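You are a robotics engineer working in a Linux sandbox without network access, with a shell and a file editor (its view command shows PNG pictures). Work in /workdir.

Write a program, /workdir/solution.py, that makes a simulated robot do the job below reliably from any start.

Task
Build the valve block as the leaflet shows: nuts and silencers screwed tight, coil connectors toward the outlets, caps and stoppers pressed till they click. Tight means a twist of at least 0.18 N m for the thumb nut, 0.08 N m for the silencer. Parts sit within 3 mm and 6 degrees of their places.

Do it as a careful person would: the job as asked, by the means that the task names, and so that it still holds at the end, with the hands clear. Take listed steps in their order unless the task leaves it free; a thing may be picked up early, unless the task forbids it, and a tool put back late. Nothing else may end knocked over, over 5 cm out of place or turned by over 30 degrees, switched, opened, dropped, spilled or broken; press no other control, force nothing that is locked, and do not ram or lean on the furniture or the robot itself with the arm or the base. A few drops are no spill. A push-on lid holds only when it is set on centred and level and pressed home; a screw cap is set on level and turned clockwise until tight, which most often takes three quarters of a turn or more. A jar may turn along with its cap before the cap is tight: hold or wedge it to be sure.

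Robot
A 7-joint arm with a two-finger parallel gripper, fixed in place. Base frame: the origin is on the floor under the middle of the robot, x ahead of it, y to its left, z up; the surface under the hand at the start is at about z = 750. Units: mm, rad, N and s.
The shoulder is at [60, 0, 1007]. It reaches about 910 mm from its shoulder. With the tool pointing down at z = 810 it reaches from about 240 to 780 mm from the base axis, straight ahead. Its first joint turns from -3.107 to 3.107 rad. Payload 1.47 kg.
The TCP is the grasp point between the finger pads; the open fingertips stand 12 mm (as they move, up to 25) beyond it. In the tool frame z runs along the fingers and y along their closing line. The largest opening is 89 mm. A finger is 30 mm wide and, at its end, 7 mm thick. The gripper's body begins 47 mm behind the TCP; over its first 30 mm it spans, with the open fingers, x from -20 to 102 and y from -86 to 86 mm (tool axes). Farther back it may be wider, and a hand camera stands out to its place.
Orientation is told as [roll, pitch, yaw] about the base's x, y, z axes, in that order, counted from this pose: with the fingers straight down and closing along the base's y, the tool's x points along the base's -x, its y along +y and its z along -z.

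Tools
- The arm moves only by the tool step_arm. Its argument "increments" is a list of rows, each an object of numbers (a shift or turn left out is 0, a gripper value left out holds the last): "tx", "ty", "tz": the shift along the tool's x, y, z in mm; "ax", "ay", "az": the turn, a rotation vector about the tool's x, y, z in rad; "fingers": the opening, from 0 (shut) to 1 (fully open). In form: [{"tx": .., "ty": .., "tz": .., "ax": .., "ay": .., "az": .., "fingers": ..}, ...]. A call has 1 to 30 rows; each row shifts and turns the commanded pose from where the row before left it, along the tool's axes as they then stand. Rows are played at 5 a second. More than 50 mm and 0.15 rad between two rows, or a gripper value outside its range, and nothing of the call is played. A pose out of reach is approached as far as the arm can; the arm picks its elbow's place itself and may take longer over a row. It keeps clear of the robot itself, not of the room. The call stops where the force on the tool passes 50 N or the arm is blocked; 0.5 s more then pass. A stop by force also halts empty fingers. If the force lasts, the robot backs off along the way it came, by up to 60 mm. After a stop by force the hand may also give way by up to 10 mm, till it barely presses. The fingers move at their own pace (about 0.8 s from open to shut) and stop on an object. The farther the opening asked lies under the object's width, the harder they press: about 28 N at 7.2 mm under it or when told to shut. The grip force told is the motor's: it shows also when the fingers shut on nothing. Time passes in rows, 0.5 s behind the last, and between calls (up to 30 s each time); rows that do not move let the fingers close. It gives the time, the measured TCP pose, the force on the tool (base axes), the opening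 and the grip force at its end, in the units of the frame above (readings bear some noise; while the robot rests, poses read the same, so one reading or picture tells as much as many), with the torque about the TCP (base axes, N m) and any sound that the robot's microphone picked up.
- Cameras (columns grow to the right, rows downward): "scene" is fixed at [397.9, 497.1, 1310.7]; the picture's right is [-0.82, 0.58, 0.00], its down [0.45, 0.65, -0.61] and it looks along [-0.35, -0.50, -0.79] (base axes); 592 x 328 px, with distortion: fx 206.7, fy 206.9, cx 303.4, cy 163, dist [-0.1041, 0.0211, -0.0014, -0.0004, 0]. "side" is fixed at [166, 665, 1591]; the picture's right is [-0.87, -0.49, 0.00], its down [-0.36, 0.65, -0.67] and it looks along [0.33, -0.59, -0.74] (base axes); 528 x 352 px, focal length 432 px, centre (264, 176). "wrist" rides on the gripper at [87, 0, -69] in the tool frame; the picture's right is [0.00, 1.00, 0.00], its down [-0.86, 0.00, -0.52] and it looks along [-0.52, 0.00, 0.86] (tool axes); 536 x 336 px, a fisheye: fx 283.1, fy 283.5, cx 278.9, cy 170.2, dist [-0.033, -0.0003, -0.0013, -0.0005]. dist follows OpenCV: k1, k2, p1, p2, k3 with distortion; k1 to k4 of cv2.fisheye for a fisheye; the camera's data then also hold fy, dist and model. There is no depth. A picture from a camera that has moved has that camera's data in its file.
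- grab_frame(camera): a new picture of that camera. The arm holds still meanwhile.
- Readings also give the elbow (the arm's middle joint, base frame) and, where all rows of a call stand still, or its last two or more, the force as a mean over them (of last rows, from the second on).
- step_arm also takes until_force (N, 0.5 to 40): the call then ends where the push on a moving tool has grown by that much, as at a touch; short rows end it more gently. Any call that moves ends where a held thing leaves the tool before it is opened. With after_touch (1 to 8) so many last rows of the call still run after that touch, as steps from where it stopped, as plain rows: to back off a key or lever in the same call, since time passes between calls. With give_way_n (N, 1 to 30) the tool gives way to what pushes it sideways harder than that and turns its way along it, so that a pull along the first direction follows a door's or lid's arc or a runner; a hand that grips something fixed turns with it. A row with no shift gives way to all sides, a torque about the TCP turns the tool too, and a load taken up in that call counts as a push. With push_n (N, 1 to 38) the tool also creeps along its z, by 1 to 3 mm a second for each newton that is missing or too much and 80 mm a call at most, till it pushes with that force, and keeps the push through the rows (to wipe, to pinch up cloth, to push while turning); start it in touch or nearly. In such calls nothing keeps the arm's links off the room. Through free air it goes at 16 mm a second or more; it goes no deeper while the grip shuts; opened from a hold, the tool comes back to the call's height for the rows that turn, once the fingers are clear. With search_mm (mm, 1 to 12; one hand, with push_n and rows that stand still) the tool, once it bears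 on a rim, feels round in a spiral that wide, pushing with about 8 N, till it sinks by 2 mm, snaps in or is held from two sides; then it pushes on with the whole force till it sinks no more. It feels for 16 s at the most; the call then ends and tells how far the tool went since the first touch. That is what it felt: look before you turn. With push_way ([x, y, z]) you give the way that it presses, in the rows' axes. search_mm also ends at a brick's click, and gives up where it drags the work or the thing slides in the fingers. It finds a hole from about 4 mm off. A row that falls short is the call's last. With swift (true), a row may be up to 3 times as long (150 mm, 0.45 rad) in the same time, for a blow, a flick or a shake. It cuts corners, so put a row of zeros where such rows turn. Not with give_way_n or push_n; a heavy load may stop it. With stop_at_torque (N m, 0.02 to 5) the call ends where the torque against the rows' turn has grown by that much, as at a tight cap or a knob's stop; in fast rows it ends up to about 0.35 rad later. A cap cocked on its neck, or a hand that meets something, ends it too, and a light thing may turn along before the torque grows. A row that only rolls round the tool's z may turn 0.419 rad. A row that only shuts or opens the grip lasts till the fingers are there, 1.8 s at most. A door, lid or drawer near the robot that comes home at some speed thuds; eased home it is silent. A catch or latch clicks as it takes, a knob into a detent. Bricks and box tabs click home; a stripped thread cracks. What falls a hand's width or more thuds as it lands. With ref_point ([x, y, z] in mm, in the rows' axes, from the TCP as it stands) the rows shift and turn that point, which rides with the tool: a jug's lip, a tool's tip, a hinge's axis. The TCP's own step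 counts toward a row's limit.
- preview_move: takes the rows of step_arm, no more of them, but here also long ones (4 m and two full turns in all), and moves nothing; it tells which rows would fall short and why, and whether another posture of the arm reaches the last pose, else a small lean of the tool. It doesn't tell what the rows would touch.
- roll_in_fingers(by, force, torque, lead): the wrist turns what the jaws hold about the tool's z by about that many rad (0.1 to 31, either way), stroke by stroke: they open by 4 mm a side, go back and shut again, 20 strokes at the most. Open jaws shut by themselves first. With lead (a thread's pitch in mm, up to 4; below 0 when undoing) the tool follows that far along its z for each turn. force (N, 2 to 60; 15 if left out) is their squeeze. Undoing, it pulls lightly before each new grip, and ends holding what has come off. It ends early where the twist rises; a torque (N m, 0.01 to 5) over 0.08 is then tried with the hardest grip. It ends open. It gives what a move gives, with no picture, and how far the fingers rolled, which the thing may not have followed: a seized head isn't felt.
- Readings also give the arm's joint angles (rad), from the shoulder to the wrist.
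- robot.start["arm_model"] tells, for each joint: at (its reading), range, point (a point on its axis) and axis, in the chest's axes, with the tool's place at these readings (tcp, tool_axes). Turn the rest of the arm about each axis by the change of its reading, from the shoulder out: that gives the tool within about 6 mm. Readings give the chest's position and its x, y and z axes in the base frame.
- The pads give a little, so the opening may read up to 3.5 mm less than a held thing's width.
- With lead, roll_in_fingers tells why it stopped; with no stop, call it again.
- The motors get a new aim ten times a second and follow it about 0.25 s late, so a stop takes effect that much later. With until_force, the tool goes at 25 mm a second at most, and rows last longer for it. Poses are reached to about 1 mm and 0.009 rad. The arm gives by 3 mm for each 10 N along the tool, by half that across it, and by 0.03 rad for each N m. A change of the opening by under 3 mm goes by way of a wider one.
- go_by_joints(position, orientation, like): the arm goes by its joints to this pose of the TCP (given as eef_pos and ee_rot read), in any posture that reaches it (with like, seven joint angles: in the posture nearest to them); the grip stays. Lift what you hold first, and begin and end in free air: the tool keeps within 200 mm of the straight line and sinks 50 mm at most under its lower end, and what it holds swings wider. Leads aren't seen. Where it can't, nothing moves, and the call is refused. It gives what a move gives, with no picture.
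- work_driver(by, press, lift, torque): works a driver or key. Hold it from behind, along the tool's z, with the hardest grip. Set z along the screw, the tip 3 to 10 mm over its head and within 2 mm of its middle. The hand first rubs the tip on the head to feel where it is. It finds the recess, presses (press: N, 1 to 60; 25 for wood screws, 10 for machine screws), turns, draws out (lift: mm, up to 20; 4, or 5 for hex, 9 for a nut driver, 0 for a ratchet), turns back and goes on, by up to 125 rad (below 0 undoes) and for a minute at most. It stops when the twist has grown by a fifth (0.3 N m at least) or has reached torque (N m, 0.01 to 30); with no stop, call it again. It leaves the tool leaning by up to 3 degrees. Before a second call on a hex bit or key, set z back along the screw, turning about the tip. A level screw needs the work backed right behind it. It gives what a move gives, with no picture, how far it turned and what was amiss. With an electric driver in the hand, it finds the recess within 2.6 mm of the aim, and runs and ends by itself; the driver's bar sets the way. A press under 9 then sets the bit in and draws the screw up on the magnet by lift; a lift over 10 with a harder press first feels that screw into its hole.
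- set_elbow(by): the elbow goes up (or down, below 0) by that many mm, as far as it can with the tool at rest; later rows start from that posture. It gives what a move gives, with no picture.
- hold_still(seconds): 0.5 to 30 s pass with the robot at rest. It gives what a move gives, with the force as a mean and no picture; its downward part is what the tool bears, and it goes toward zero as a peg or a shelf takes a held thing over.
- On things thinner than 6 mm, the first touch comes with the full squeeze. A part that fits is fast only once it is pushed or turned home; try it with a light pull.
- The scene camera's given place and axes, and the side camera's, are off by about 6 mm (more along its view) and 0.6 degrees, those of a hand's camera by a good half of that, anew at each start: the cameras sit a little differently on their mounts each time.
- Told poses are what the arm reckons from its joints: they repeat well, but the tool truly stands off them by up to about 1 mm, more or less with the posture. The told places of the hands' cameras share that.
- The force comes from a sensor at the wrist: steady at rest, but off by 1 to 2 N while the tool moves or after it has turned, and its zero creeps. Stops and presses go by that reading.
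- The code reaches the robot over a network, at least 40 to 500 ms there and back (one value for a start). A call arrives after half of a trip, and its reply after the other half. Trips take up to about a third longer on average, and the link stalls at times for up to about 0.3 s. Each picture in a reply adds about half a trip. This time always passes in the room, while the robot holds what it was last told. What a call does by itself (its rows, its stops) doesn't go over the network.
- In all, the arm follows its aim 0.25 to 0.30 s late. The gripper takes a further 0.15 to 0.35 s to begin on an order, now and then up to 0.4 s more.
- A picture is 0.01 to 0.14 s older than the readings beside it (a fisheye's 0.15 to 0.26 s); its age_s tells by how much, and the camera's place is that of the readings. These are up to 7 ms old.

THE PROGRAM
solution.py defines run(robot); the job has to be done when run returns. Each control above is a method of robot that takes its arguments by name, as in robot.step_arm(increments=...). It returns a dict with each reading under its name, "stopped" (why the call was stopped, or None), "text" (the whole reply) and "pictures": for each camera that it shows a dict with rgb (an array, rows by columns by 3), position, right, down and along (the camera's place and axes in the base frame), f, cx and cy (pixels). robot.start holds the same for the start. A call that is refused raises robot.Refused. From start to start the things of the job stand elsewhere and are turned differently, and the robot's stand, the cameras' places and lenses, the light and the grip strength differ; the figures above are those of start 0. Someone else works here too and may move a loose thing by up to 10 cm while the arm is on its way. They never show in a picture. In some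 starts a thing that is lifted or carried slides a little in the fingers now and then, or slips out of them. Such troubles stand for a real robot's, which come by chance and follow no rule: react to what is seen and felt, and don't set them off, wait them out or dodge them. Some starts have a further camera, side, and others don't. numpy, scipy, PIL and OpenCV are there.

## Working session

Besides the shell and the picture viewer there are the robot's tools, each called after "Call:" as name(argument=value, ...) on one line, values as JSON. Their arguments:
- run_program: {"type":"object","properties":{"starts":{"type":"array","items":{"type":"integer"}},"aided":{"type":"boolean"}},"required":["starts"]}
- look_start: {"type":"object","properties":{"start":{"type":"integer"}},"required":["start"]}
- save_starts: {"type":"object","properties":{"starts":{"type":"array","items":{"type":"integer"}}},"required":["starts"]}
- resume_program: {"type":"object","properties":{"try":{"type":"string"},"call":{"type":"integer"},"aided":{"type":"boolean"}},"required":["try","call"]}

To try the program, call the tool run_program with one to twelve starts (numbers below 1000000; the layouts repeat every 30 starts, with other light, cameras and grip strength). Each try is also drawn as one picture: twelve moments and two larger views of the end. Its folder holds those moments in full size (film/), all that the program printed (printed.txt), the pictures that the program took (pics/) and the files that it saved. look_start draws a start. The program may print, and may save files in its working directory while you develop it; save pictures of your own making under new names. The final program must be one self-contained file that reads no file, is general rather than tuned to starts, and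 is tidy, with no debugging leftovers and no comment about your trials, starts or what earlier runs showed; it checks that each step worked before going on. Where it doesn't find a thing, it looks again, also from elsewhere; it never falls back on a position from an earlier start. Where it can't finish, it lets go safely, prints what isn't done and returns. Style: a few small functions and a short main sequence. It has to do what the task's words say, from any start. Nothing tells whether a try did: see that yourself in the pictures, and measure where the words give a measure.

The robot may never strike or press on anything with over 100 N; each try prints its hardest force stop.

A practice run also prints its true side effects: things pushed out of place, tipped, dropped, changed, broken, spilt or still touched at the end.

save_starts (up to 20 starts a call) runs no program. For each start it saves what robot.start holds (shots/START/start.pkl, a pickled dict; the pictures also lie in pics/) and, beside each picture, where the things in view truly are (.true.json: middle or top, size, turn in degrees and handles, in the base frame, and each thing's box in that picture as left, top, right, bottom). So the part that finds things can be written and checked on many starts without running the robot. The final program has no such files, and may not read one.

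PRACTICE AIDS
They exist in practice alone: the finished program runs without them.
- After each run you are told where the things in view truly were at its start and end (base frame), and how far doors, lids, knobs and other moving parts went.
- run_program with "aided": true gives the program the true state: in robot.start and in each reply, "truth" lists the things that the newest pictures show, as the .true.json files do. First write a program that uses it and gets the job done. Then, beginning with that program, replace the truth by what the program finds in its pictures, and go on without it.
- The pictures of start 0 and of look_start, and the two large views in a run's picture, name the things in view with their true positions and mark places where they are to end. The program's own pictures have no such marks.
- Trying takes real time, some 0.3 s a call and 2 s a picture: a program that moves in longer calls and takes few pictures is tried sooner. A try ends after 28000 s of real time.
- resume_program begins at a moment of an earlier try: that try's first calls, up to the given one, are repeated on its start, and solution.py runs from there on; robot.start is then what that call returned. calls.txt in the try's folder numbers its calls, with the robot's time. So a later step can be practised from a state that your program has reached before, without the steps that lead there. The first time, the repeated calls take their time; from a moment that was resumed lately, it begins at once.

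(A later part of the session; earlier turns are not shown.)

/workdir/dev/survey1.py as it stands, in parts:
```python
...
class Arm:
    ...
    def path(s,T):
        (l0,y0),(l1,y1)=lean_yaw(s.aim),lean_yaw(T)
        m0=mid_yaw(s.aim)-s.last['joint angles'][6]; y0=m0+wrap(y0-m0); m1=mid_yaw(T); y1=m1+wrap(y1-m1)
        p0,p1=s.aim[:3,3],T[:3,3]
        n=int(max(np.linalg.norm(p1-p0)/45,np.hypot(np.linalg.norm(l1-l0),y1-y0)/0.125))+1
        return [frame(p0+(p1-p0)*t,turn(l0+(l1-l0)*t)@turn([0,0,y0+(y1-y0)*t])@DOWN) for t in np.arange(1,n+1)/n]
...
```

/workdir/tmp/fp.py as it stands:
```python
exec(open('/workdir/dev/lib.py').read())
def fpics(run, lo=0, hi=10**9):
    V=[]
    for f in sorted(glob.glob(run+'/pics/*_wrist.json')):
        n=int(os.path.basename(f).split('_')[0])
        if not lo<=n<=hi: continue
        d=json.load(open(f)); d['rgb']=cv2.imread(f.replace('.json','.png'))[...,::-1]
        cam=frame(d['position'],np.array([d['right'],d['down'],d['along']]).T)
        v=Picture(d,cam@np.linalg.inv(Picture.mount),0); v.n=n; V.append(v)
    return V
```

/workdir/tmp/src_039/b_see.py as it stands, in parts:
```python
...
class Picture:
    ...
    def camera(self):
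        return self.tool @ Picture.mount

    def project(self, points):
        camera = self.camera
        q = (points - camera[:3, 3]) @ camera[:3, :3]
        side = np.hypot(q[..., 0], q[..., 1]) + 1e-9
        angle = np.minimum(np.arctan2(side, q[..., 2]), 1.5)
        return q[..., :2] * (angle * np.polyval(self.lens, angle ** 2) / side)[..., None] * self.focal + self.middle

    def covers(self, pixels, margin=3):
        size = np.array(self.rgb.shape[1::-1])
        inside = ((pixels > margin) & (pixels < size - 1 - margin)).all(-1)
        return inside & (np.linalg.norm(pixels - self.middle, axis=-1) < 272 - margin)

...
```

```bash
cd /workdir && cat src/e_scene.py src/g_build.py src/z_run.py
```

```text
# ---------------------------------------------------------------- what stands where

Slot = namedtuple("Slot", "kind pose entry inside")  # heights over the seat: on the rim, and surely past the rim


def slots(block, coils):
    """Where each part belongs, in the leaflet's order."""
    steps = [(CARTRIDGE, BORES, 16, 18, 8), (PLATE, [np.mean(BORES, 0)], 10, 46, 8), (NUT, STUDS, 18, 11, 9),
             (SILENCER, EXHAUSTS, 12.5, 6, 4.8), (STOPPER, TEST_PORTS, 3, 14, 9)]
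    steps += [(kind, [bore], 25, 40, 8) for kind, bore in zip(coils, BORES)] + [(CAP, BORES, 48, 9, 6)]
    return [Slot(kind, block @ level(*at, z), *heights) for kind, places, z, *heights in steps for at in places]


def over(part, slot):
    return part.kind is slot.kind and np.linalg.norm((part.pose - slot.pose)[:2, 3]) < 8


def lodged(pose, slot):
    """Whether a part in that pose is past the rim of a slot."""
    return apart(pose, slot.pose) < slot.inside + 1


def sits(part, slot):
    """Whether a part is in its place, as far as the camera can tell."""
    near = part is not None and apart(part.pose, slot.pose) < 4.5
    return near and (part.kind.round or angle_between(part.pose, slot.pose) < 0.065)


class Scene:
    """What is known of the table, kept up to date through the arm's camera."""

    def __init__(self, arm):
        self.arm, self.fixed, self.loose, self.fitted = arm, list(GROUND), [], []
        self.block = self.tray = self.coils = None

    def solids(self, but=None):
        return self.fixed + solids_of(p for p in self.loose + self.fitted if p is not but)

    def tour(self, middle, shift=0.0):
        """Pictures of the whole table: two of the block, a far row and a near row."""
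        row, pictures = np.array([-370, -125, 125, 370]) + shift, []
        stops = [(0, -20, -4.7, 0.15, 260)] + [(125 - abs(shift), y, -np.pi, 0.4, 265) for y in row]
        stops += [(0, 20, -1.57, 0.15, 260)] + [(-20 - abs(shift), y, -0.5, 0.15, 290) for y in row[::-1]]
        for x, y, yaw, pitch, distance in stops:
            place = np.array([middle[0] + x, middle[1] + y, TABLE + 20])
            with suppress(Trouble):
                self.arm.travel(viewpoint(place, bearing(place) + yaw, pitch, distance), self.solids(), opening=0)
                pictures.append(self.arm.picture())
        return pictures

    def survey(self, shift):
        """Finds the fixtures, the plate and the parts, reads the leaflet and returns the slots."""
        self.fixed, self.loose, Picture.mount = list(GROUND), [], MOUNT
        self.arm.travel(frame([580, 0, 1080], hand_axes(np.pi, 0.3)), GROUND, opening=0)
        pictures = [self.arm.picture()]
        rough = find_rectangle(is_grey(redness(pictures, TABLE + 32)), (91, 286), TABLE + 32)[0]
        pictures += self.tour(rough[:3, 3], shift)
        self.block = find_block(pictures)
        ahead, aside, _ = np.moveaxis(put(np.linalg.inv(self.block), PLAN), -1, 0)
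        grey = is_grey(redness(pictures, TABLE + 20)) & (ahead < 260) & (abs(aside) < 500)
        rack = find_slab(pictures, grey & (aside > 150), RACK)
        self.tray = find_slab(pictures, grey & (aside < -150), TRAY)
        leaflet = find_leaflet(pictures, is_grey(redness(pictures, TABLE + 4)) & (ahead > 150) & (abs(aside) < 380))
        self.loose = [find_plate(pictures)]
        self.fixed += moved(BLOCK, self.block) + moved(RACK, rack) + moved(TRAY, self.tray)
        self.fixed += moved(LEAFLET, leaflet) + moved(REST, self.loose[0].pose)
        self.update(pictures, self.block[:3, 3] + [25, 0, 0], (270, 560), self.tray)
        panel = drawn_coils(leaflet).mean(0) + 10 * leaflet[:3, 2]
        self.coils = read_coils(self.look(panel, 1) + pictures, leaflet)
        dump(self, 's0')  #DEV
        log('parts', {k.name: sum(p.kind is k for p in self.loose) for k in KINDS})  #DEV
        return slots(self.block, self.coils)

    def viewpoints(self, place, but, distances):
        """Poses from which to look at a place, the way that each looks, and what each costs."""
        poses = np.array([viewpoint(place, bearing(place) + yaw, pitch, distance, aside)
                          for yaw in spread(np.pi, 0.5) for pitch in (-0.15, 0.1, 0.4)
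                          for distance in distances for aside in (-75, 0, 75)])
        cameras, body = poses @ Picture.mount, np.concatenate(hand_points(round(self.arm.opening)))
        eyes = cameras[:, None, :3, 3]
        rays, seen = place + 8 * np.r_[np.eye(3), -np.eye(3)[:2]] - eyes, ((place - eyes) @ cameras[:, :3, :3])[:, 0]
        blocked = (cast(self.solids(but), eyes, unit(rays))[0] < np.linalg.norm(rays, axis=-1) - 5).mean(1)
        cost = strain(poses) + 60 * blocked + 0.12 * np.linalg.norm(seen, axis=1)
        cost += 200 * np.maximum(abs(seen[:, 1] / seen[:, 2] + 0.15) - 0.2, 0)
        cost[room(poses, body, Relief(self.solids(), place, 450, 5), 20) < 12] = np.inf
        return poses, unit(place - eyes[:, 0]), cost

    def look(self, place, count, earlier=(), but=None, distances=(185, 215, 260)):
        """New pictures of a place, from clear and differing directions, after the earlier ones."""
        (poses, ways, cost), pictures = self.viewpoints(place, but, distances), list(earlier)
        for _ in range(count + 4):
            alike = sum(np.maximum(1 - np.linalg.norm(ways - unit(place - p.camera[:3, 3]), axis=1) / 0.7, 0)
                        for p in pictures)
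            choice = np.argmin(cost + effort(self.arm.aim, poses) + 60 * alike)
            if len(pictures) == len(earlier) + count or cost[choice] == np.inf:
                break
            cost[choice] = np.inf
            with suppress(Trouble):
                self.arm.travel(poses[choice], self.solids())
                pictures.append(self.arm.picture())
        if not pictures:
            raise Trouble("the camera cannot be brought to a place")
        return pictures

    def update(self, pictures, middle, reach, source):
        """Drops the loose parts in an area that the pictures no longer show, and adds those that are new.

        A coil that lies is taken to have kept its top's direction from the source pose, or toppled away from there.
        """
        for part in list(self.loose):
            if part.kind is not PLATE and (abs(part.pose[:2, 3] - middle[:2]) < reach).all():
                score, most = Finder(pictures, part.pose[:3, 3], self.solids(part), 45).rate(part.kind, part.pose)
                if score < 0.25 * most - 60:
                    log('gone', part.kind.name, part.pose[:3, 3], score, most)  #DEV
                    self.forget(part)
        if all(part.kind is not PLATE for part in self.loose + self.fitted):
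            with suppress(Trouble):
                self.loose.append(find_plate(pictures))
        for part in discover(pictures, self.solids(), middle, reach):
            self.loose.append(top_toward(part, source[:3, 2] + 0.5 * unit((part.pose - source)[:3, 3])))

    def forget(self, part):
        self.loose = [other for other in self.loose if other is not part]

    def scan(self, pose):
        """Looks round a pose from which something was lost or moved."""
        self.update(self.look(pose[:3, 3], 4, distances=(300, 340)), pose[:3, 3], 150, pose)

    def scan_table(self):
        middle = self.block[:3, 3]
        self.update(self.tour(middle, RNG.uniform(-60, 60)), middle + [25, 0, 0], (290, 640), self.tray)

    def refit(self, part, pictures):
        """Replaces a loose part by what the pictures show of it, if they still do."""
        self.forget(part)
        if part.kind is PLATE:
            again = find_plate(pictures)
        else:
            finder = Finder(pictures, part.pose[:3, 3], self.solids())
            fits = [finder.settle(part.kind, poses) for poses in (part.pose[None], finder.guess(part.kind)[0])]
            outward = unit((part.pose - self.tray)[:3, 3])
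            again = top_toward(max(fits, key=lambda fit: fit.score), part.pose[:3, 2] + 0.3 * outward)
        log('refit', part.kind.name, again.pose[:3, 3], 'moved', again.pose[:3, 3] - part.pose[:3, 3], 'st', again.stance, 'q', again.quality, truly(again.pose[:3, 3]))  #DEV
        if again.quality < 0.22:
            raise Trouble(f"a {part.kind.name} is no longer where it was")
        self.loose.append(again)
        return again

    def shown_at(self, slot, pictures):
        """The part that the pictures show in or on a slot, if any."""
        if slot.kind is PLATE:
            pose, quality = fit_edges(pictures, PLATE.solids, slot.pose, LEVEL + [3], (8, 5, 3, 2))
        else:
            others = [part for part in self.loose + self.fitted if not over(part, slot)]
            finder = Finder(pictures, slot.pose[:3, 3], self.fixed + solids_of(others), solid_ground=False)
            pose, quality = finder.seated(slot.kind, slot.pose)
        log('SITS?', slot.kind.name, (pose - slot.pose)[:3, 3], 'turn', 0 if slot.kind.round else np.degrees(angle_between(pose, slot.pose)), 'q', quality, truly(slot.pose[:3, 3]))  #DEV
        return Part(slot.kind, pose, 0, 0, quality) if quality > (0.45 if slot.kind is PLATE else 0.1) else None

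    def inspect(self, slot):
        """Looks at a slot from close by, twice if in doubt, and notes the part that is there as loose."""
        self.loose, self.fitted = ([p for p in parts if not over(p, slot)] for parts in (self.loose, self.fitted))
        likely, pictures = Part(slot.kind, slot.pose), [self.arm.picture()]
        self.loose.append(likely)
        try:
            for _ in range(2):
                pictures = self.look(slot.pose[:3, 3], 2, pictures, but=likely)
                part = self.shown_at(slot, pictures)
                if sits(part, slot):
                    break
        finally:
            self.forget(likely)
        self.loose += [part] if part else []
        return part

    def accept(self, part, slot):
        self.forget(part)
        self.fitted.append(Part(slot.kind, slot.pose))


# ---------------------------------------------------------------- building

class Builder:
    """Takes parts from the table and fits them."""

    def __init__(self, robot):
        self.arm = Arm(robot)
        self.scene = Scene(self.arm)
        self.kind = self.grasp = None  # what the fingers hold, and how
        self.last, self.astray = None, False  # the last known pose of the part in work, and whether it has left it
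        self.failed = []  # poses at which something went wrong

    def plan(self):
        """Surveys the table, from other viewpoints if need be, and returns the slots."""
        for shift in (0, 45):
            with suppress(Trouble):
                return self.scene.survey(shift)
        return self.scene.survey(-45)

    def bother(self, part):
        """Near parts are taken first, and those that gave trouble last."""
        return apart(part.pose, self.last) + 200 * sum(apart(part.pose, pose) < 60 for pose in self.failed)

    def find(self, kind):
        """A loose part of a kind, freshly seen."""
        scene = self.scene
        if self.astray:
            scene.scan(self.last)
        if not any(part.kind is kind for part in scene.loose):
            scene.scan_table()
        part = min((part for part in scene.loose if part.kind is kind), key=self.bother, default=None)
        if part is None:
            raise Trouble(f"no {kind.name} was found")
        self.last, self.astray = part.pose, True
        distances = (260, 300) if kind is PLATE else (185, 215, 260)
        plain = part.stance == 0 and kind not in (BLUE_COIL, BLACK_COIL)  # a coil may hide its connector
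        pictures = scene.look(part.pose[:3, 3], 2 if plain else 4, but=part, distances=distances)
        part = scene.refit(part, pictures)
        scene.update(pictures, self.last[:3, 3], 60, scene.tray)
        return part

    def approach(self, part, tool, opening):
        """Brings the open fingers round a part and returns the way out."""
        arm, tips = self.arm, put(tool, hand_points(round(opening))[0])[:, 2].min()
        way = way_out(tool) * (put(part.pose, part.kind.points)[:, 2].max() + 14 - tips) / way_out(tool)[2]
        arm.travel(frame(way) @ tool, self.scene.solids(), opening=opening, then=[tool])
        self.scene.forget(part)
        self.check_stayed(part)
        if all(arm.feel(tool[:3, 3] - arm.aim[:3, 3], stride=4) and apart(arm.pose, tool) > 2.5 for _ in range(2)):
            log('met at', arm.pose[:3, 3] - tool[:3, 3])  #DEV
            arm.shift(way)
            raise Trouble(f"the fingers met something on their way to a {part.kind.name}")
        return way

    def drag(self, part, tool, way):
        """Draws a part away from what hems it in."""
        arm = self.arm
        arm.travel(raised(tool, 20), self.scene.solids(), opening=0, then=[tool])
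        self.scene.forget(part)
        if arm.feel(UP * -24):
            pressed = raised(arm.aim, -1.2)
            arm.follow([pressed, frame(way) @ pressed], 4, until_force=15)
        log('dragged', way, (arm.pose - tool)[:3, 3], arm.reading['ft_force'])  #DEV
        arm.shift(UP * 30)

    def take(self, part, slot):
        """Grasps a part and lifts it, unless it is in its slot and bears a light pull."""
        arm, scene, kind = self.arm, self.scene, part.kind
        relief = Relief(scene.solids(part), part.pose[:3, 3], 330, 1)
        grasp = plan_grasp(part, slot.pose, relief, arm.aim, self.failed)
        if grasp.hold is None:
            self.failed.append(part.pose)
            dump(scene, f'stuck{len(self.failed)}')  #DEV
            if kind is not PLATE and not over(part, slot) and (drag := plan_drag(part, relief)):
                self.drag(part, *drag)
            raise Trouble(f"the hand cannot get to a {kind.name}")
        tool = grasp.pose @ grasp.hold
        log('grasp', kind.name, 'cost', grasp.cost, 'w', grasp.width, grasp.opening, 'direct', grasp.direct, 'lean', np.degrees(np.arccos(-np.clip(tool[2, 2], -1, 1))) * np.sign(tool[2, 0]), 'stretch', float(stretch(tool)), 'wind', float(winding(tool)))  #DEV
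        self.failed.append(tool)
        way = self.approach(part, tool, grasp.opening)
        arm.grip(0)
        log('gripped', arm.opening, 'off', arm.pose[:3, 3] - tool[:3, 3])  #DEV
        off = np.linalg.solve(tool, arm.pose)[:3, 3] * [1, 0, 1]  # the pads draw the part into their middle
        self.kind, self.grasp = kind, grasp._replace(hold=grasp.hold @ frame(off))
        self.check_held()
        self.failed.pop()
        caught = lodged(part.pose, slot) and arm.feel(UP * slot.entry, 6, 2)
        if lodged(part.pose, slot): log('pulled', caught, arm.pose[:3, 3] - tool[:3, 3])  #DEV
        if kind is not PLATE and not caught:
            arm.grip(arm.opening - 4.2)  # half the squeeze is enough to carry a small part
        arm.follow([tool if caught else frame(way) @ arm.aim], 12)
        self.check_held()
        if caught and not grasp.direct:
            self.let_go()
            raise Trouble(f"a {kind.name} is stuck")

    def check_stayed(self, part):
        picture = self.arm.picture()
        if part.kind is PLATE:
            pose, met = fit_edges([picture], PLATE.solids, part.pose, LEVEL, (5, 3, 2))
            log('stayed', met, pose[:3, 3] - part.pose[:3, 3], yaw_of(pose) - yaw_of(part.pose))  #DEV
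            stayed = met > 0.4 and np.linalg.norm((pose - part.pose)[:2, 3]) < 4
        else:
            score, most = Finder([picture], part.pose[:3, 3], self.scene.solids(), 50).rate(part.kind, part.pose)
            log('stayed', score, most, truly(part.pose[:3, 3]))  #DEV
            stayed = score > 0.15 * part.quality * most - 30
        if not stayed:
            raise Trouble(f"a {part.kind.name} was moved")

    def check_held(self, lag=0):
        """A part that is gone will be sought under the hand, or by that lag back toward where it was taken."""
        arm, kind = self.arm, self.kind
        least, most = min(kind.width, self.grasp.width) - 4.5, self.grasp.width + 3
        if not (least < arm.opening < most and arm.reading["grip_force"] > 5):
            back = (self.last - arm.pose)[:2, 3]
            under = arm.pose[:2, 3] + unit(back) * min(lag, np.linalg.norm(back))
            self.last, self.astray = frame([*under, TABLE + 15], self.held_pose()[:3, :3]), True
            arm.grip(self.grasp.opening)
            self.kind = self.grasp = None
            raise Trouble(f"the fingers do not hold the {kind.name}")

    def carry(self, tool, then):
        """Takes the held part to a pose, low but higher than any loose part, since those may have been moved."""
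        load = put(np.linalg.inv(self.grasp.hold), self.kind.points[::4])
        floor = 6 + max([TABLE + 20] + [put(part.pose, part.kind.points)[:, 2].max() for part in self.scene.loose])
        self.failed.append(tool)
        try:
            self.arm.travel(tool, self.scene.solids(), load, then=[then], floor=floor)
        finally:
            self.check_held(lag=110)
        self.failed.pop()
        note_hold(self)  #DEV

    def held_pose(self):
        return self.arm.pose @ np.linalg.inv(self.grasp.hold)

    def caught(self, slot):
        """Whether the held part has stayed in its slot."""
        return apart(self.held_pose(), slot.pose) < slot.entry + 6

    def let_go(self):
        arm, top = self.arm, put(self.held_pose(), self.kind.points)[:, 2].max()
        arm.grip(self.grasp.width + 9)
        self.kind = self.grasp = None
        arm.shift(UP * (top + 20 - put(arm.pose, hand_points(round(arm.opening))[0])[:, 2].min()), 15)

    def set_down(self, slot):
        """Rests the held part on the mat."""
        arm, kind = self.arm, self.kind
        tool, pose = plan_rest(kind, self.grasp, slot.pose, self.scene.solids(), arm.aim, self.failed)
        log('rest', pose[:3, 3], 'lean', np.degrees(np.arccos(-np.clip(tool[2, 2], -1, 1))) * np.sign(tool[2, 0]), 'drop', float(hanging(self.grasp.rest @ self.grasp.hold, self.grasp.width)), 'stretch', float(stretch(tool)), 'wind', float(winding(tool)))  #DEV
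        self.carry(raised(tool, 35), tool)
        arm.feel(UP * -37, 2.5, 2)
        log('set down', arm.pose[:3, 3] - tool[:3, 3])  #DEV
        self.let_go()
        self.scene.loose.append(Part(kind, pose, nearest_stance(kind, pose)[0]))
        self.last, self.astray = pose, False

    def fetch(self, slot, there):
        """Gets a part into the fingers upright, resting it on the mat between grasps as often as that takes."""
        if there and lodged(there.pose, slot):
            self.take(there, slot)
            if self.caught(slot):
                return
        for _ in range(6):
            if self.grasp:
                self.set_down(slot)
            self.take(self.find(slot.kind), slot)
            if self.grasp.direct:
                return
        raise Trouble(f"no {slot.kind.name} could be brought upright")

    def insert(self, slot):
        """Brings the held part over its slot and lets it in, feeling for the hole if it meets the rim."""
        arm, hover = self.arm, slot.entry + 30
        arm.clicked = False
        tools = slot.pose @ slot.kind.symmetries @ self.grasp.hold
        tool = tools[np.argmin(strain(tools) + 3 * abs(winding(tools)) + 0.2 * effort(arm.aim, tools)
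                               + sum(50 * likeness(raised(tools, hover), other) for other in self.failed))]
        self.carry(raised(tool, hover), tool)
        arm.grip(0)
        for width in (4, 4, 6):
            arm.follow([raised(tool, hover - 9), raised(tool, -4)], 2.5, until_force=3.5)
            log('first touch', (self.held_pose() - slot.pose)[:3, 3])  #DEV
            if (arm.pose - tool)[2, 3] > slot.inside:
                arm.leave_to("step_arm", increments=[{"tz": 0.0}] * 5, push_n=8, search_mm=width)
                log('searched', (self.held_pose() - slot.pose)[:3, 3], (arm.reading['stopped'] or '')[:60])  #DEV
            self.check_held()
            if (arm.pose - tool)[2, 3] < slot.inside + 1:
                return
            arm.follow([raised(tool, hover)] * 2, 12)
            self.check_held()
        raise Trouble(f"the {slot.kind.name} did not go in")

    def reseat(self, slot):
        """Turns a held part that is caught in its slot the right way, and pushes it down."""
        held, self.arm.clicked = self.held_pose(), True  # a catch that bears a pull has taken
        axes = min(slot.pose @ slot.kind.symmetries, key=lambda pose: angle_between(pose, held))[:3, :3]
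        self.arm.follow([frame(held[:3, 3], axes) @ self.grasp.hold] * 2)
        self.arm.feel(UP * -(slot.inside + 3))

    def screw(self, slot):
        """Turns the held part in and tells whether it got tight: it has to bear the torque twice."""
        arm, (lead, torque), borne = self.arm, SCREWS[self.kind], 0
        height = (self.held_pose() - slot.pose)[2, 3]
        for _ in range(6):
            why = arm.leave_to("roll_in_fingers", by=25, lead=lead, torque=torque)
            log('rolled', self.arm.reading.get('fingers rolled'), why[-30:], self.arm.reading.get('heard'), (self.held_pose() - slot.pose)[2, 3])  #DEV
            borne += "torque" in why
            if borne == 2 or (why and "torque" not in why):
                break
            height = max(height - arm.reading.get("fingers rolled", 0) * lead / (2 * np.pi), 1.5)
            crept = (self.held_pose() - slot.pose)[2, 3] - height  # the fingers work their way along the part
            if abs(crept) > 1:
                arm.feel(UP * -crept)
        return borne == 2

    def press(self, slot):
        """Presses on a part's top with shut fingers and tells whether it has clicked."""
        arm, top = self.arm, slot.pose[2, 3] + slot.kind.points[:, 2].max()
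        log('clicked before press', arm.clicked)  #DEV
        arm.grip(0)
        arm.feel(UP * (top + fingertip(0) - 12 - arm.pose[2, 3]), 30, 3)
        log('pressed', arm.pose[2, 3] - fingertip(0) - top, arm.reading['ft_force'], arm.clicked)  #DEV
        arm.shift(UP * 30)
        return arm.clicked

    def fasten(self, slot):
        """Lets go of an inserted part, screwed tight or pressed home if it is of such a kind; tells if it is fast."""
        self.last, self.astray = slot.pose, True
        tight = slot.kind not in SCREWS or self.screw(slot)
        self.let_go()
        return self.press(slot) if slot.kind in SNAPS else tight

    def fit(self, slot, fast=False):
        """Works on a slot till its part is seen to sit fast in it, beginning anew when a step goes wrong."""
        self.last, self.astray, self.failed = slot.pose, fast, []
        tried, reason = fast, f"a {slot.kind.name} does not sit fast in its place"
        for _ in range(12):
            try:
                there = self.scene.inspect(slot) if tried and not self.grasp else None
                if sits(there, slot) and (fast or slot.kind not in (*SCREWS, *SNAPS)):
                    dump(self.scene, 'now')  #DEV
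                    return self.scene.accept(there, slot)
                if tried and not self.grasp: log('TROUBLE redo', fast, bool(there))  #DEV
                fast = False
                self.fetch(slot, there)
                tried = True
                (self.reseat if self.caught(slot) else self.insert)(slot)
                fast = self.fasten(slot)
            except Trouble as trouble:
                log('TROUBLE', trouble)  #DEV
                reason = trouble
        raise Trouble(reason)

    def review(self, done):
        """Looks over the parts that show on the block, and fits anew those that are out of place."""
        scene, pictures = self.scene, []
        for y in (-90, 0, 90):
            pictures = scene.look(put(scene.block, [[0, y, 15]])[0], 2, pictures, distances=(215, 260))
        for slot in done:
            if slot.kind not in (CARTRIDGE, PLATE) and not sits(scene.shown_at(slot, pictures), slot):
                log('TROUBLE review')  #DEV
                self.fit(slot, fast=True)

    def withdraw(self):
        """Rests whatever is still held and takes the hand clear of the work."""
        arm = self.arm
        with suppress(Trouble):
            if self.grasp:
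                self.set_down(Slot(self.kind, self.scene.block, 0, 0))
        with suppress(Trouble):
            if self.grasp:
                arm.feel(UP * (TABLE - arm.pose[2, 3]), stride=5)
                self.let_go()
            arm.follow([drawn_in(raised(arm.aim, max(980 - arm.aim[2, 3], 0)), 635)])


def run(robot):
    builder, plan, done = Builder(robot), [], []
    try:
        plan = builder.plan()
        for slot in plan:
            builder.fit(slot)
            done.append(slot)
            if len(done) in (len(plan) - len(BORES), len(plan)):  # before the caps cover the coils, and at the end
                builder.review(done)
        print("The valve block is built.")
    except Trouble as trouble:
        left = ", ".join(slot.kind.name for slot in plan[len(done):]) if plan else "everything"
        print(f"Not done, because {trouble}. Left to fit: {left or 'a part that came out of place'}.")
    finally:
        builder.withdraw()
    log('cpu', time.process_time())  #DEV
```

```bash
cd /workdir && cat > tmp/sheet.py <<'EOF'
import sys,glob,os,cv2,numpy as np
run,t0,t1,out=sys.argv[1],float(sys.argv[2]),float(sys.argv[3]),sys.argv[4]
calls=[l.split() for l in open(run+'/calls.txt')]
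grabs=[(int(c[0]),float(c[1])) for c in calls if c[3]=='grab_frame']
files=sorted(glob.glob(run+'/pics/*_wrist.png'),key=lambda f:int(os.path.basename(f).split('_')[0]))
print(len(grabs),len(files),files[:3])
files=files[-len(grabs):]
ims=[]
for (n,t),f in zip(grabs,files):
    if t0<=t<=t1:
        im=cv2.resize(cv2.imread(f),(322,202),interpolation=cv2.INTER_AREA)
        cv2.putText(im,f'{os.path.basename(f)[:4]} c{n} {t:.0f}s',(4,14),0,0.5,(0,255,255),1)
        ims.append(im)
while len(ims)%5: ims.append(ims[0]*0)
cv2.imwrite(out,np.vstack([np.hstack(ims[i:i+5]) for i in range(0,len(ims),5)]))
print(len(ims))
EOF
python3 tmp/sheet.py runs/039_start249 1170 1400 tmp/sheet249.png; python3 tmp/sheet.py runs/039_start246 1170 1580 tmp/sheet246.png
```

```text
245 246 ['runs/039_start249/pics/000_wrist.png', 'runs/039_start249/pics/004_wrist.png', 'runs/039_start249/pics/008_wrist.png']
25
227 228 ['runs/039_start246/pics/000_wrist.png', 'runs/039_start246/pics/004_wrist.png', 'runs/039_start246/pics/007_wrist.png']
70
```

View /workdir/tmp/sheet249.png

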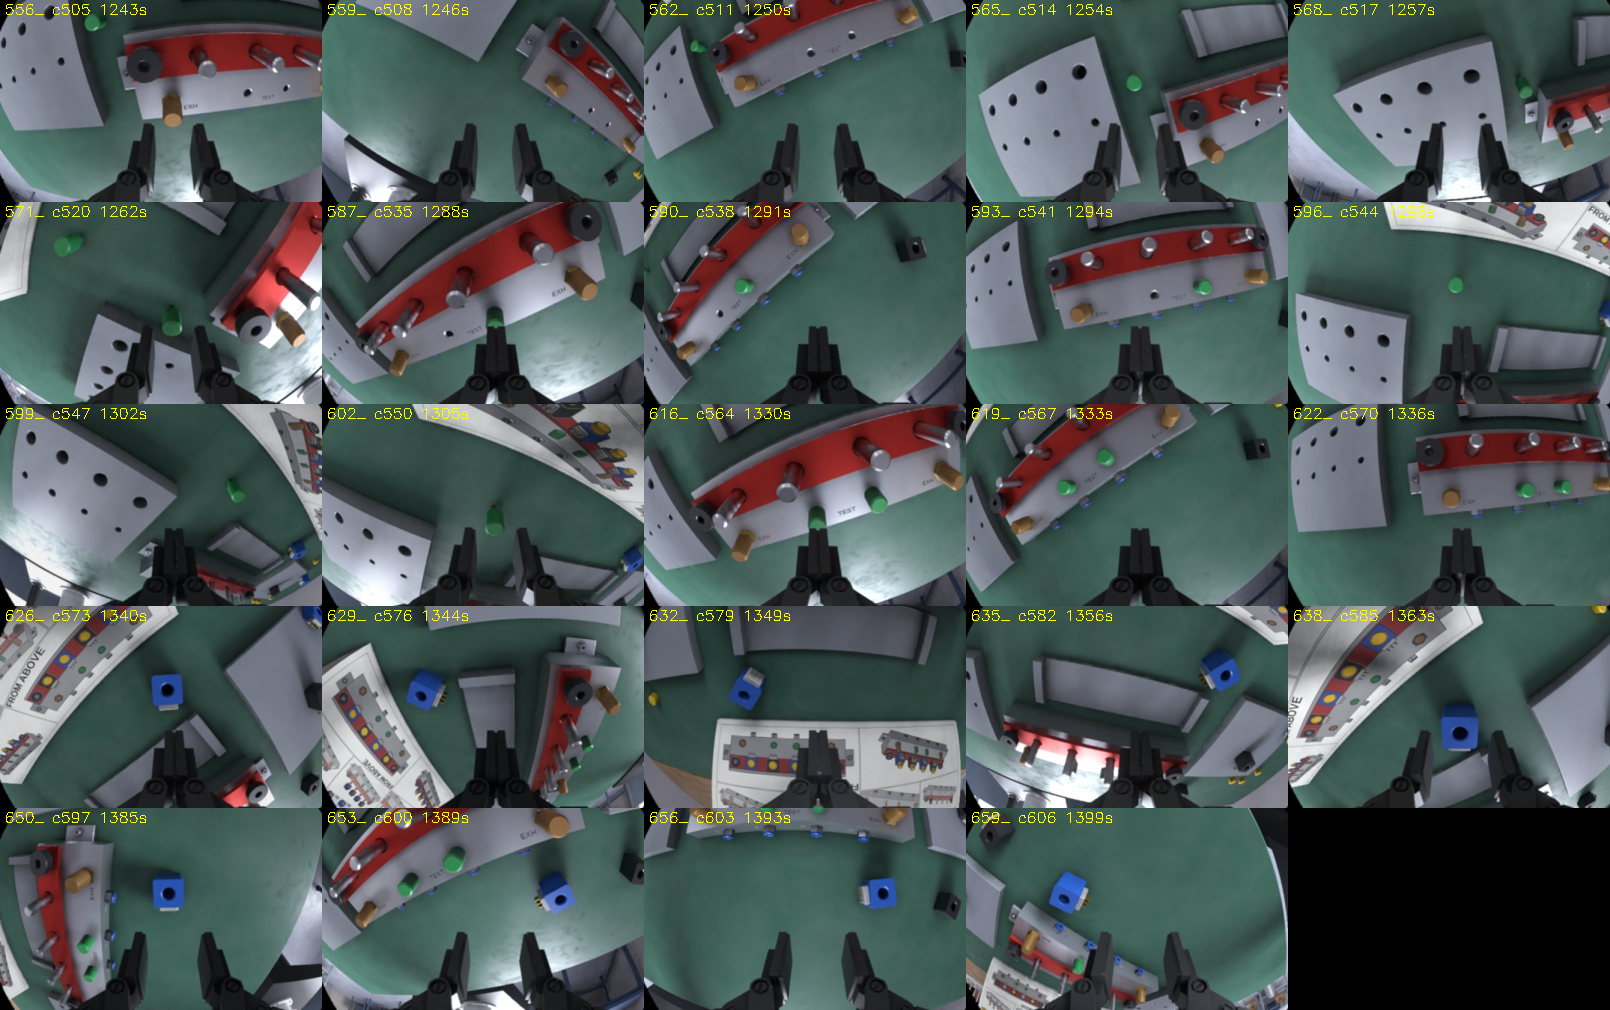

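View /workdir/tmp/sheet246.png

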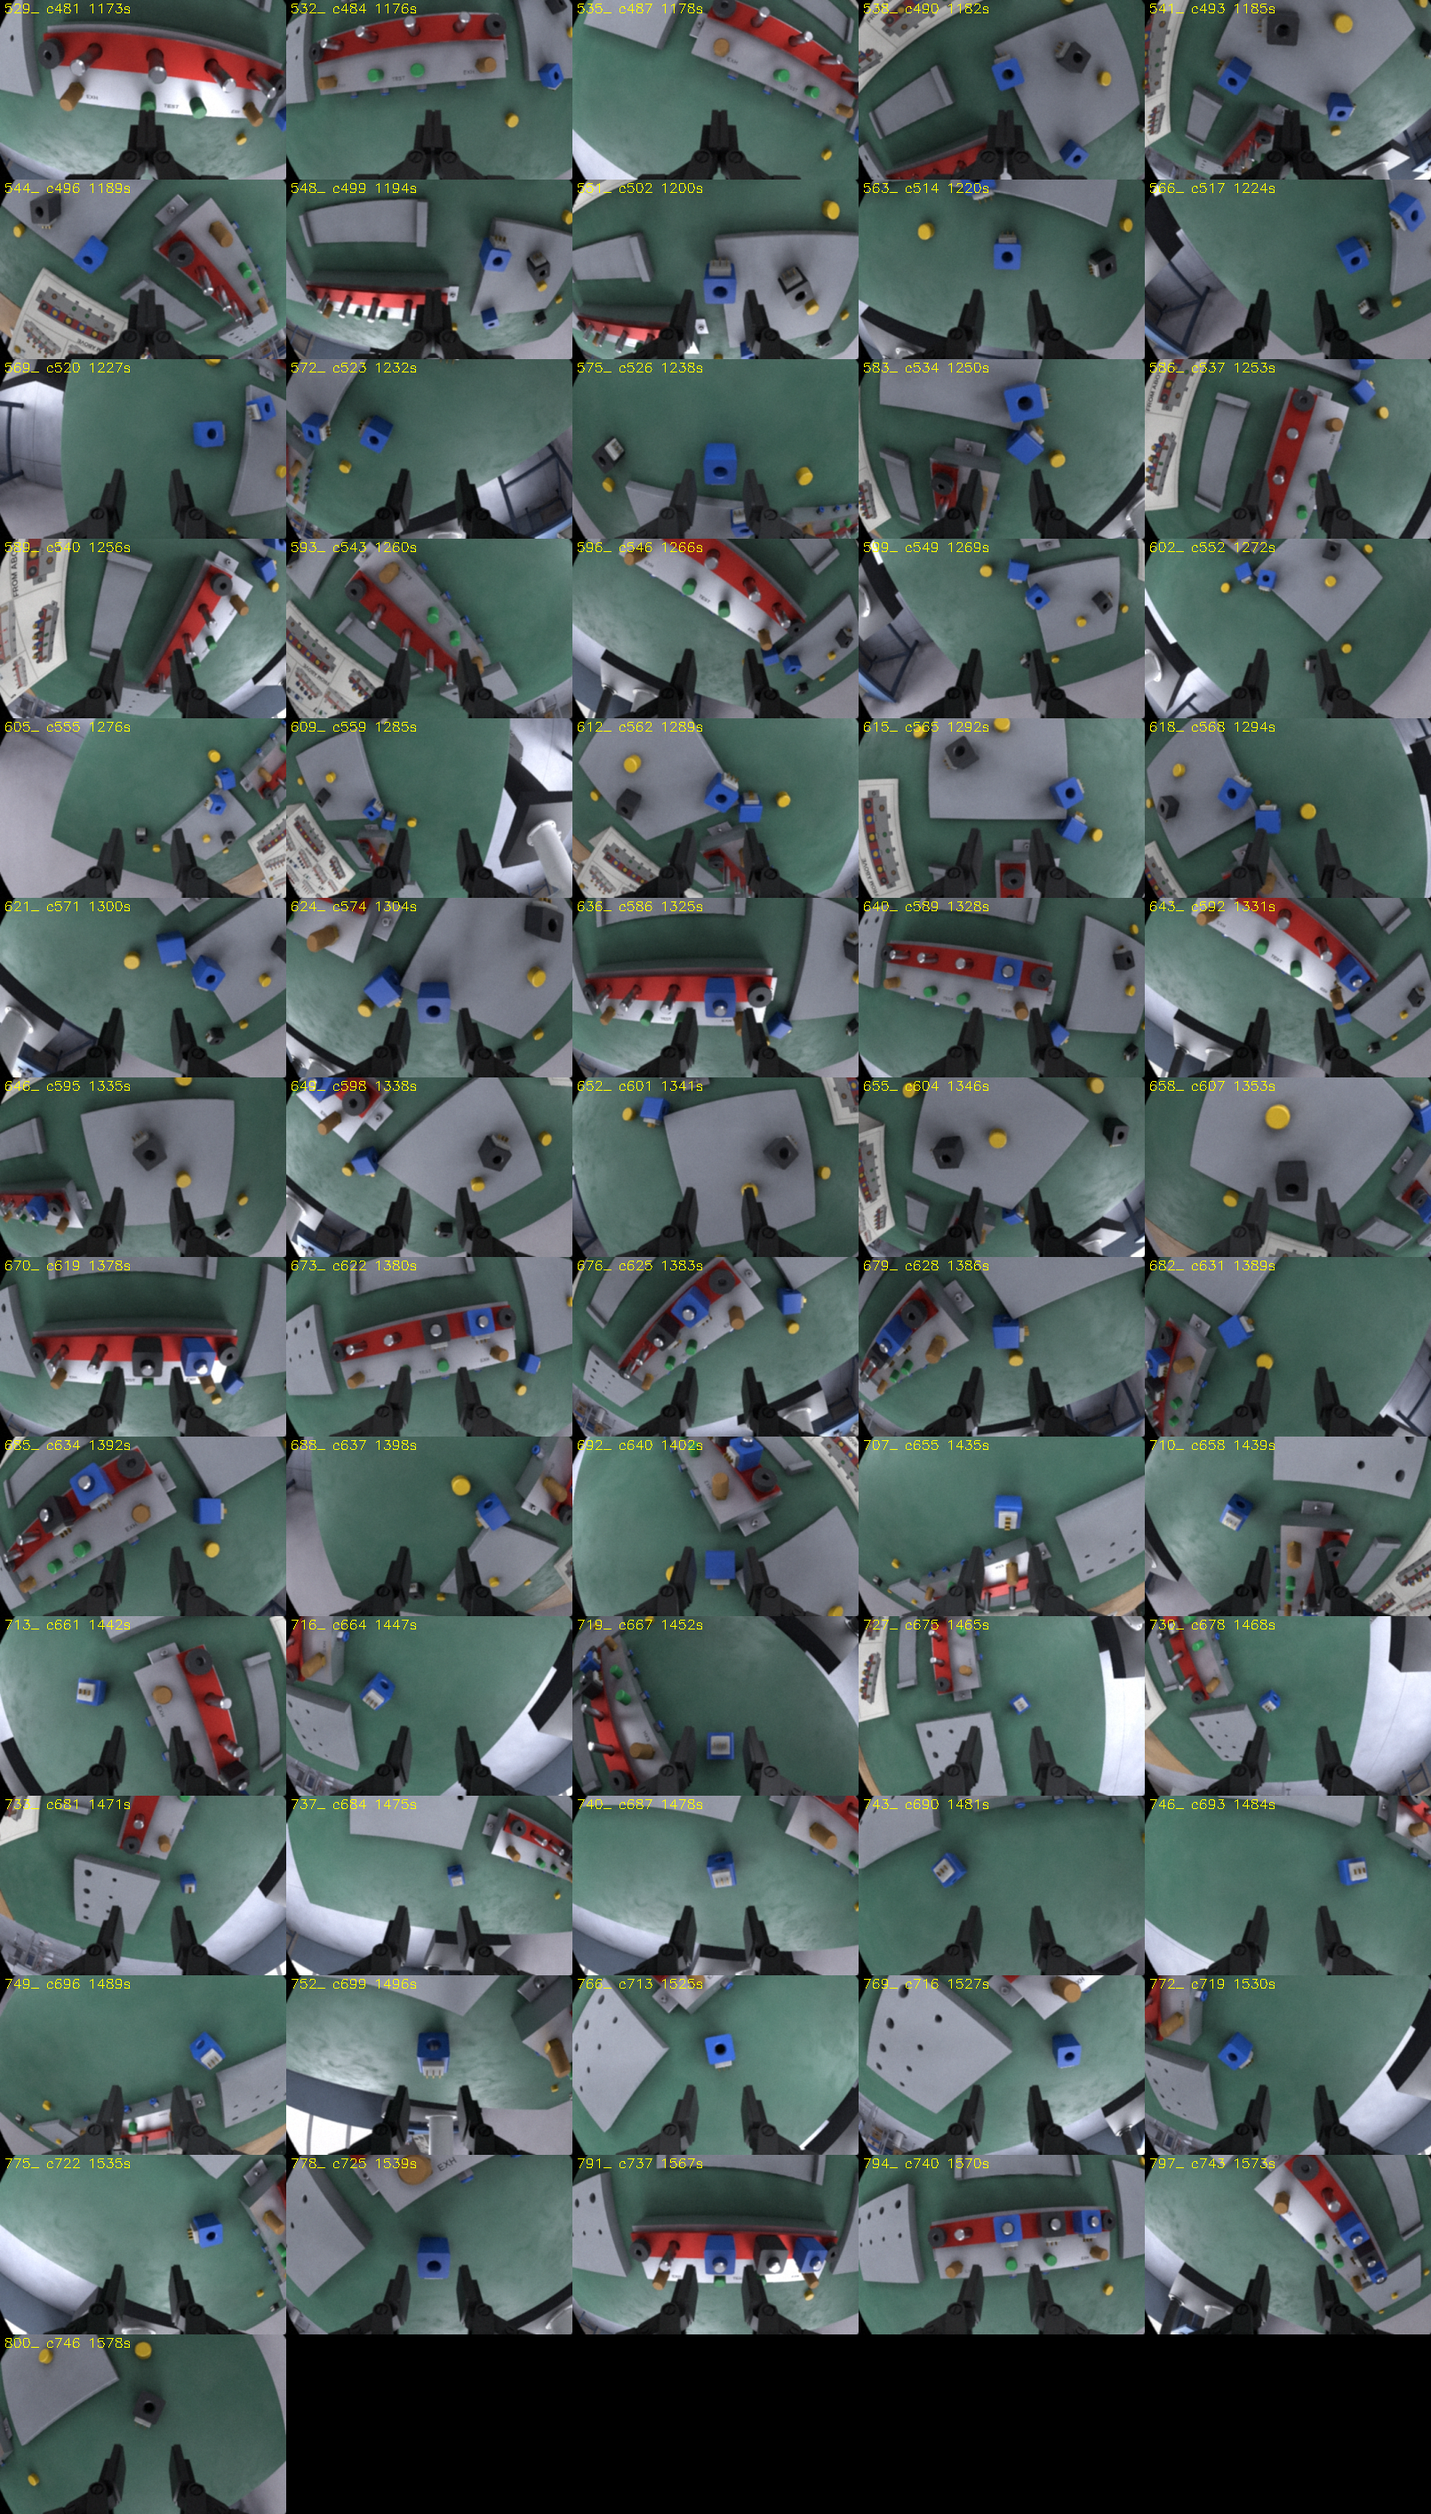

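```bash
cd /workdir && python3 tmp/sheet.py runs/039_start249 1400 1560 tmp/sheet249.png; sed -n 606,660p runs/039_start249/calls.txt | grep -v preview | tr '\n' ';'
```

```text
245 246 ['runs/039_start249/pics/000_wrist.png', 'runs/039_start249/pics/004_wrist.png', 'runs/039_start249/pics/008_wrist.png']
30
606 1398.7 s grab_frame;608 1403.2 s step_arm;609 1403.5 s grab_frame;610 1406.0 s step_arm;611 1408.0 s step_arm;612 1409.5 s step_arm;613 1410.9 s step_arm;615 1414.1 s step_arm;616 1415.5 s step_arm;617 1415.7 s grab_frame;619 1419.0 s step_arm;620 1419.2 s grab_frame;622 1422.4 s step_arm;623 1422.6 s grab_frame;625 1427.1 s step_arm;626 1427.4 s grab_frame;628 1430.3 s step_arm;629 1430.5 s grab_frame;631 1434.0 s step_arm;632 1434.2 s grab_frame;634 1437.3 s step_arm;635 1437.6 s grab_frame;637 1440.5 s step_arm;638 1440.8 s grab_frame;640 1445.0 s step_arm;641 1445.2 s grab_frame;643 1450.8 s step_arm;644 1451.1 s grab_frame;646 1454.7 s step_arm;647 1454.9 s grab_frame;649 1458.1 s step_arm;650 1458.3 s grab_frame;651 1461.2 s step_arm;652 1464.8 s go_by_joints;654 1467.8 s step_arm;655 1468.0 s grab_frame;657 1473.2 s step_arm;658 1473.4 s grab_frame;659 1477.7 s step_arm;660 1479.6 s step_arm;
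```

View /workdir/tmp/sheet249.png

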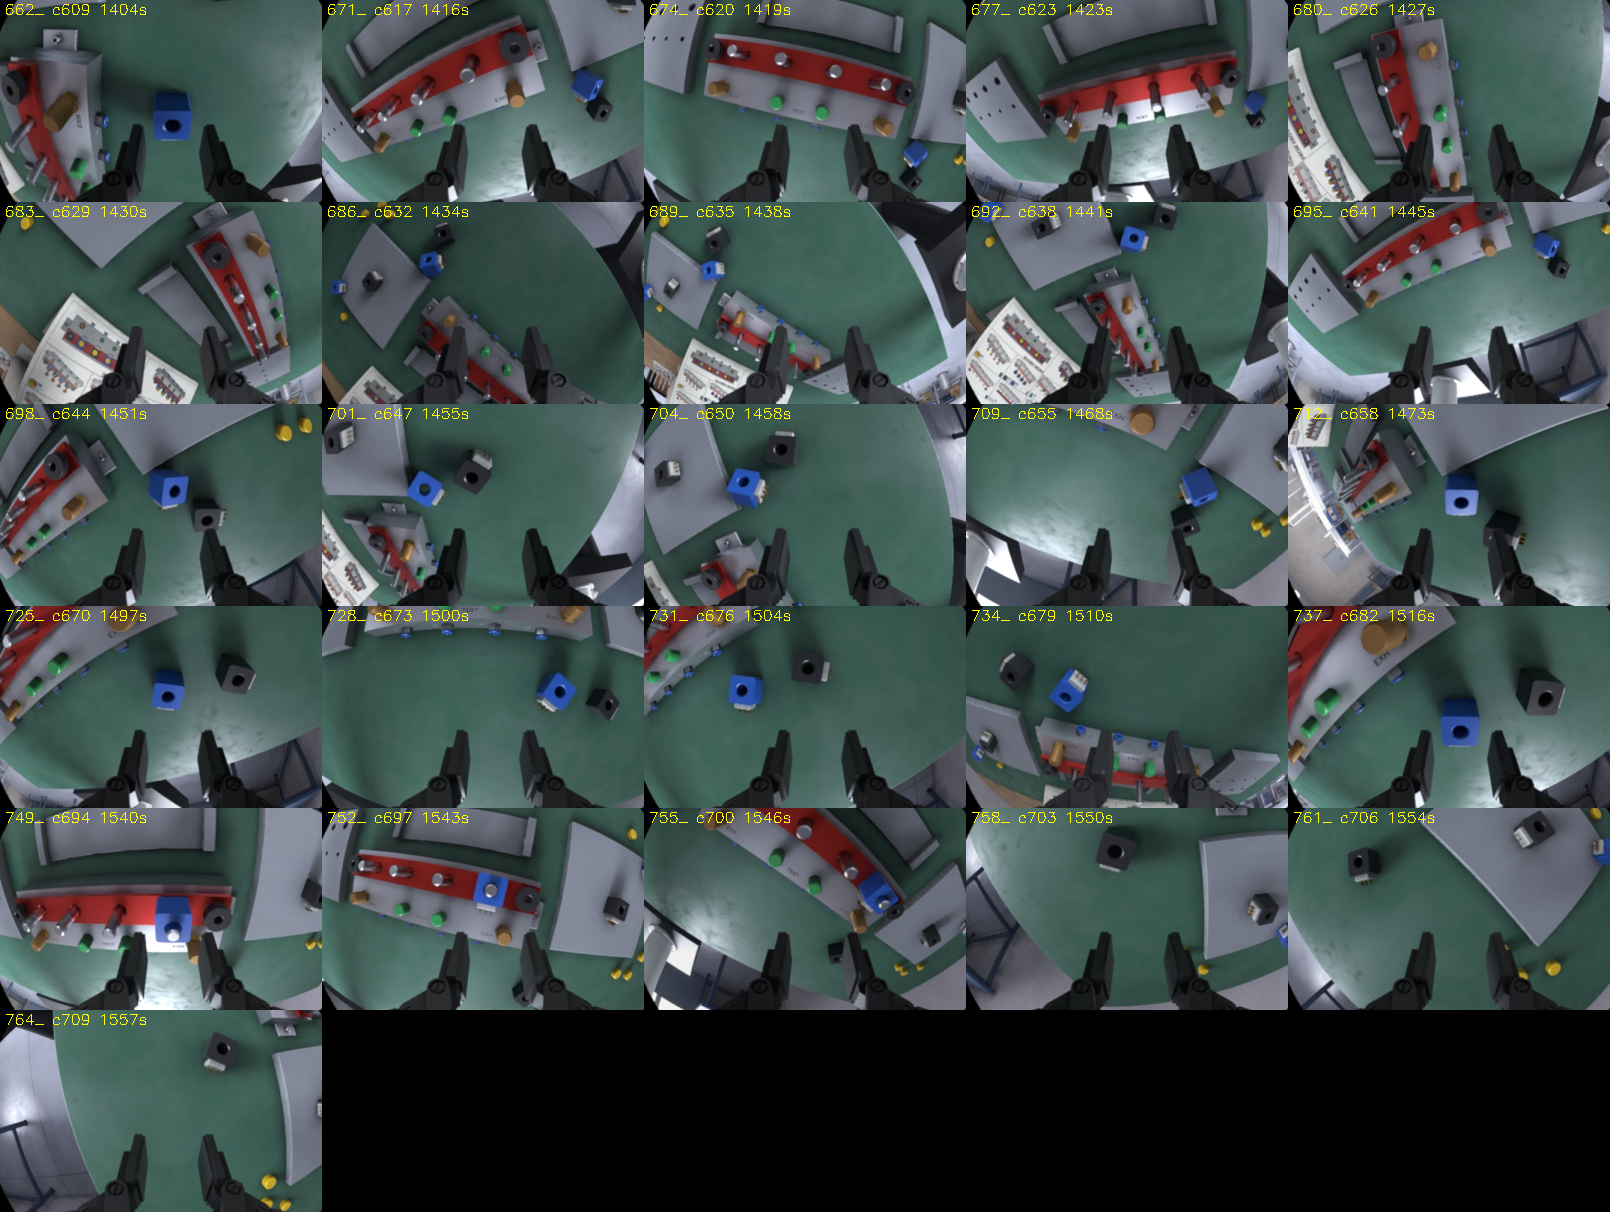

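```bash
cd /workdir && cat > tmp/cmp.py <<'EOF'
exec(open('/workdir/tmp/fp.py').read())
rows=[]
for run,lo,hi,bores in (('runs/039_start246',790,900,[(616,77),(616,-31)]),('runs/039_start249',745,990,[(566,-281),(566,-173)])):
    V=fpics(run,lo,hi)
    for b in bores:
        c=np.array([b[0]-18,b[1],807.]); cand=[]
        for v in V:
            eye=v.camera[:3,3]; d=eye-c; px=v.project(c[None])[0]
            if v.covers(px,50): cand.append((d[0]/np.linalg.norm(d)*300/np.linalg.norm(d),v,px,np.linalg.norm(d)))
        cand.sort(key=lambda x:x[0]); ims=[]
        for _,v,px,dist in cand[:6]:
            # rectified view of the connector face
            P=np.array([[[b[0]-21,b[1]-y,807+z] for y in np.linspace(-26,26,260)] for z in np.linspace(26,-26,260)])
            q=v.project(P); im=cv2.remap(np.ascontiguousarray(v.rgb[...,::-1]),np.float32(q[...,0]),np.float32(q[...,1]),cv2.INTER_CUBIC)
            im=np.uint8(255*(im/255.)**0.7); cv2.putText(im,f'{run[-3:]} y{b[1]} p{v.n}',(4,14),0,0.5,(0,255,255),1); ims.append(im)
        rows.append(np.hstack(ims))
cv2.imwrite('tmp/cmp.png',np.vstack(rows))
EOF
python3 tmp/cmp.py
```

```text
(no output)
```

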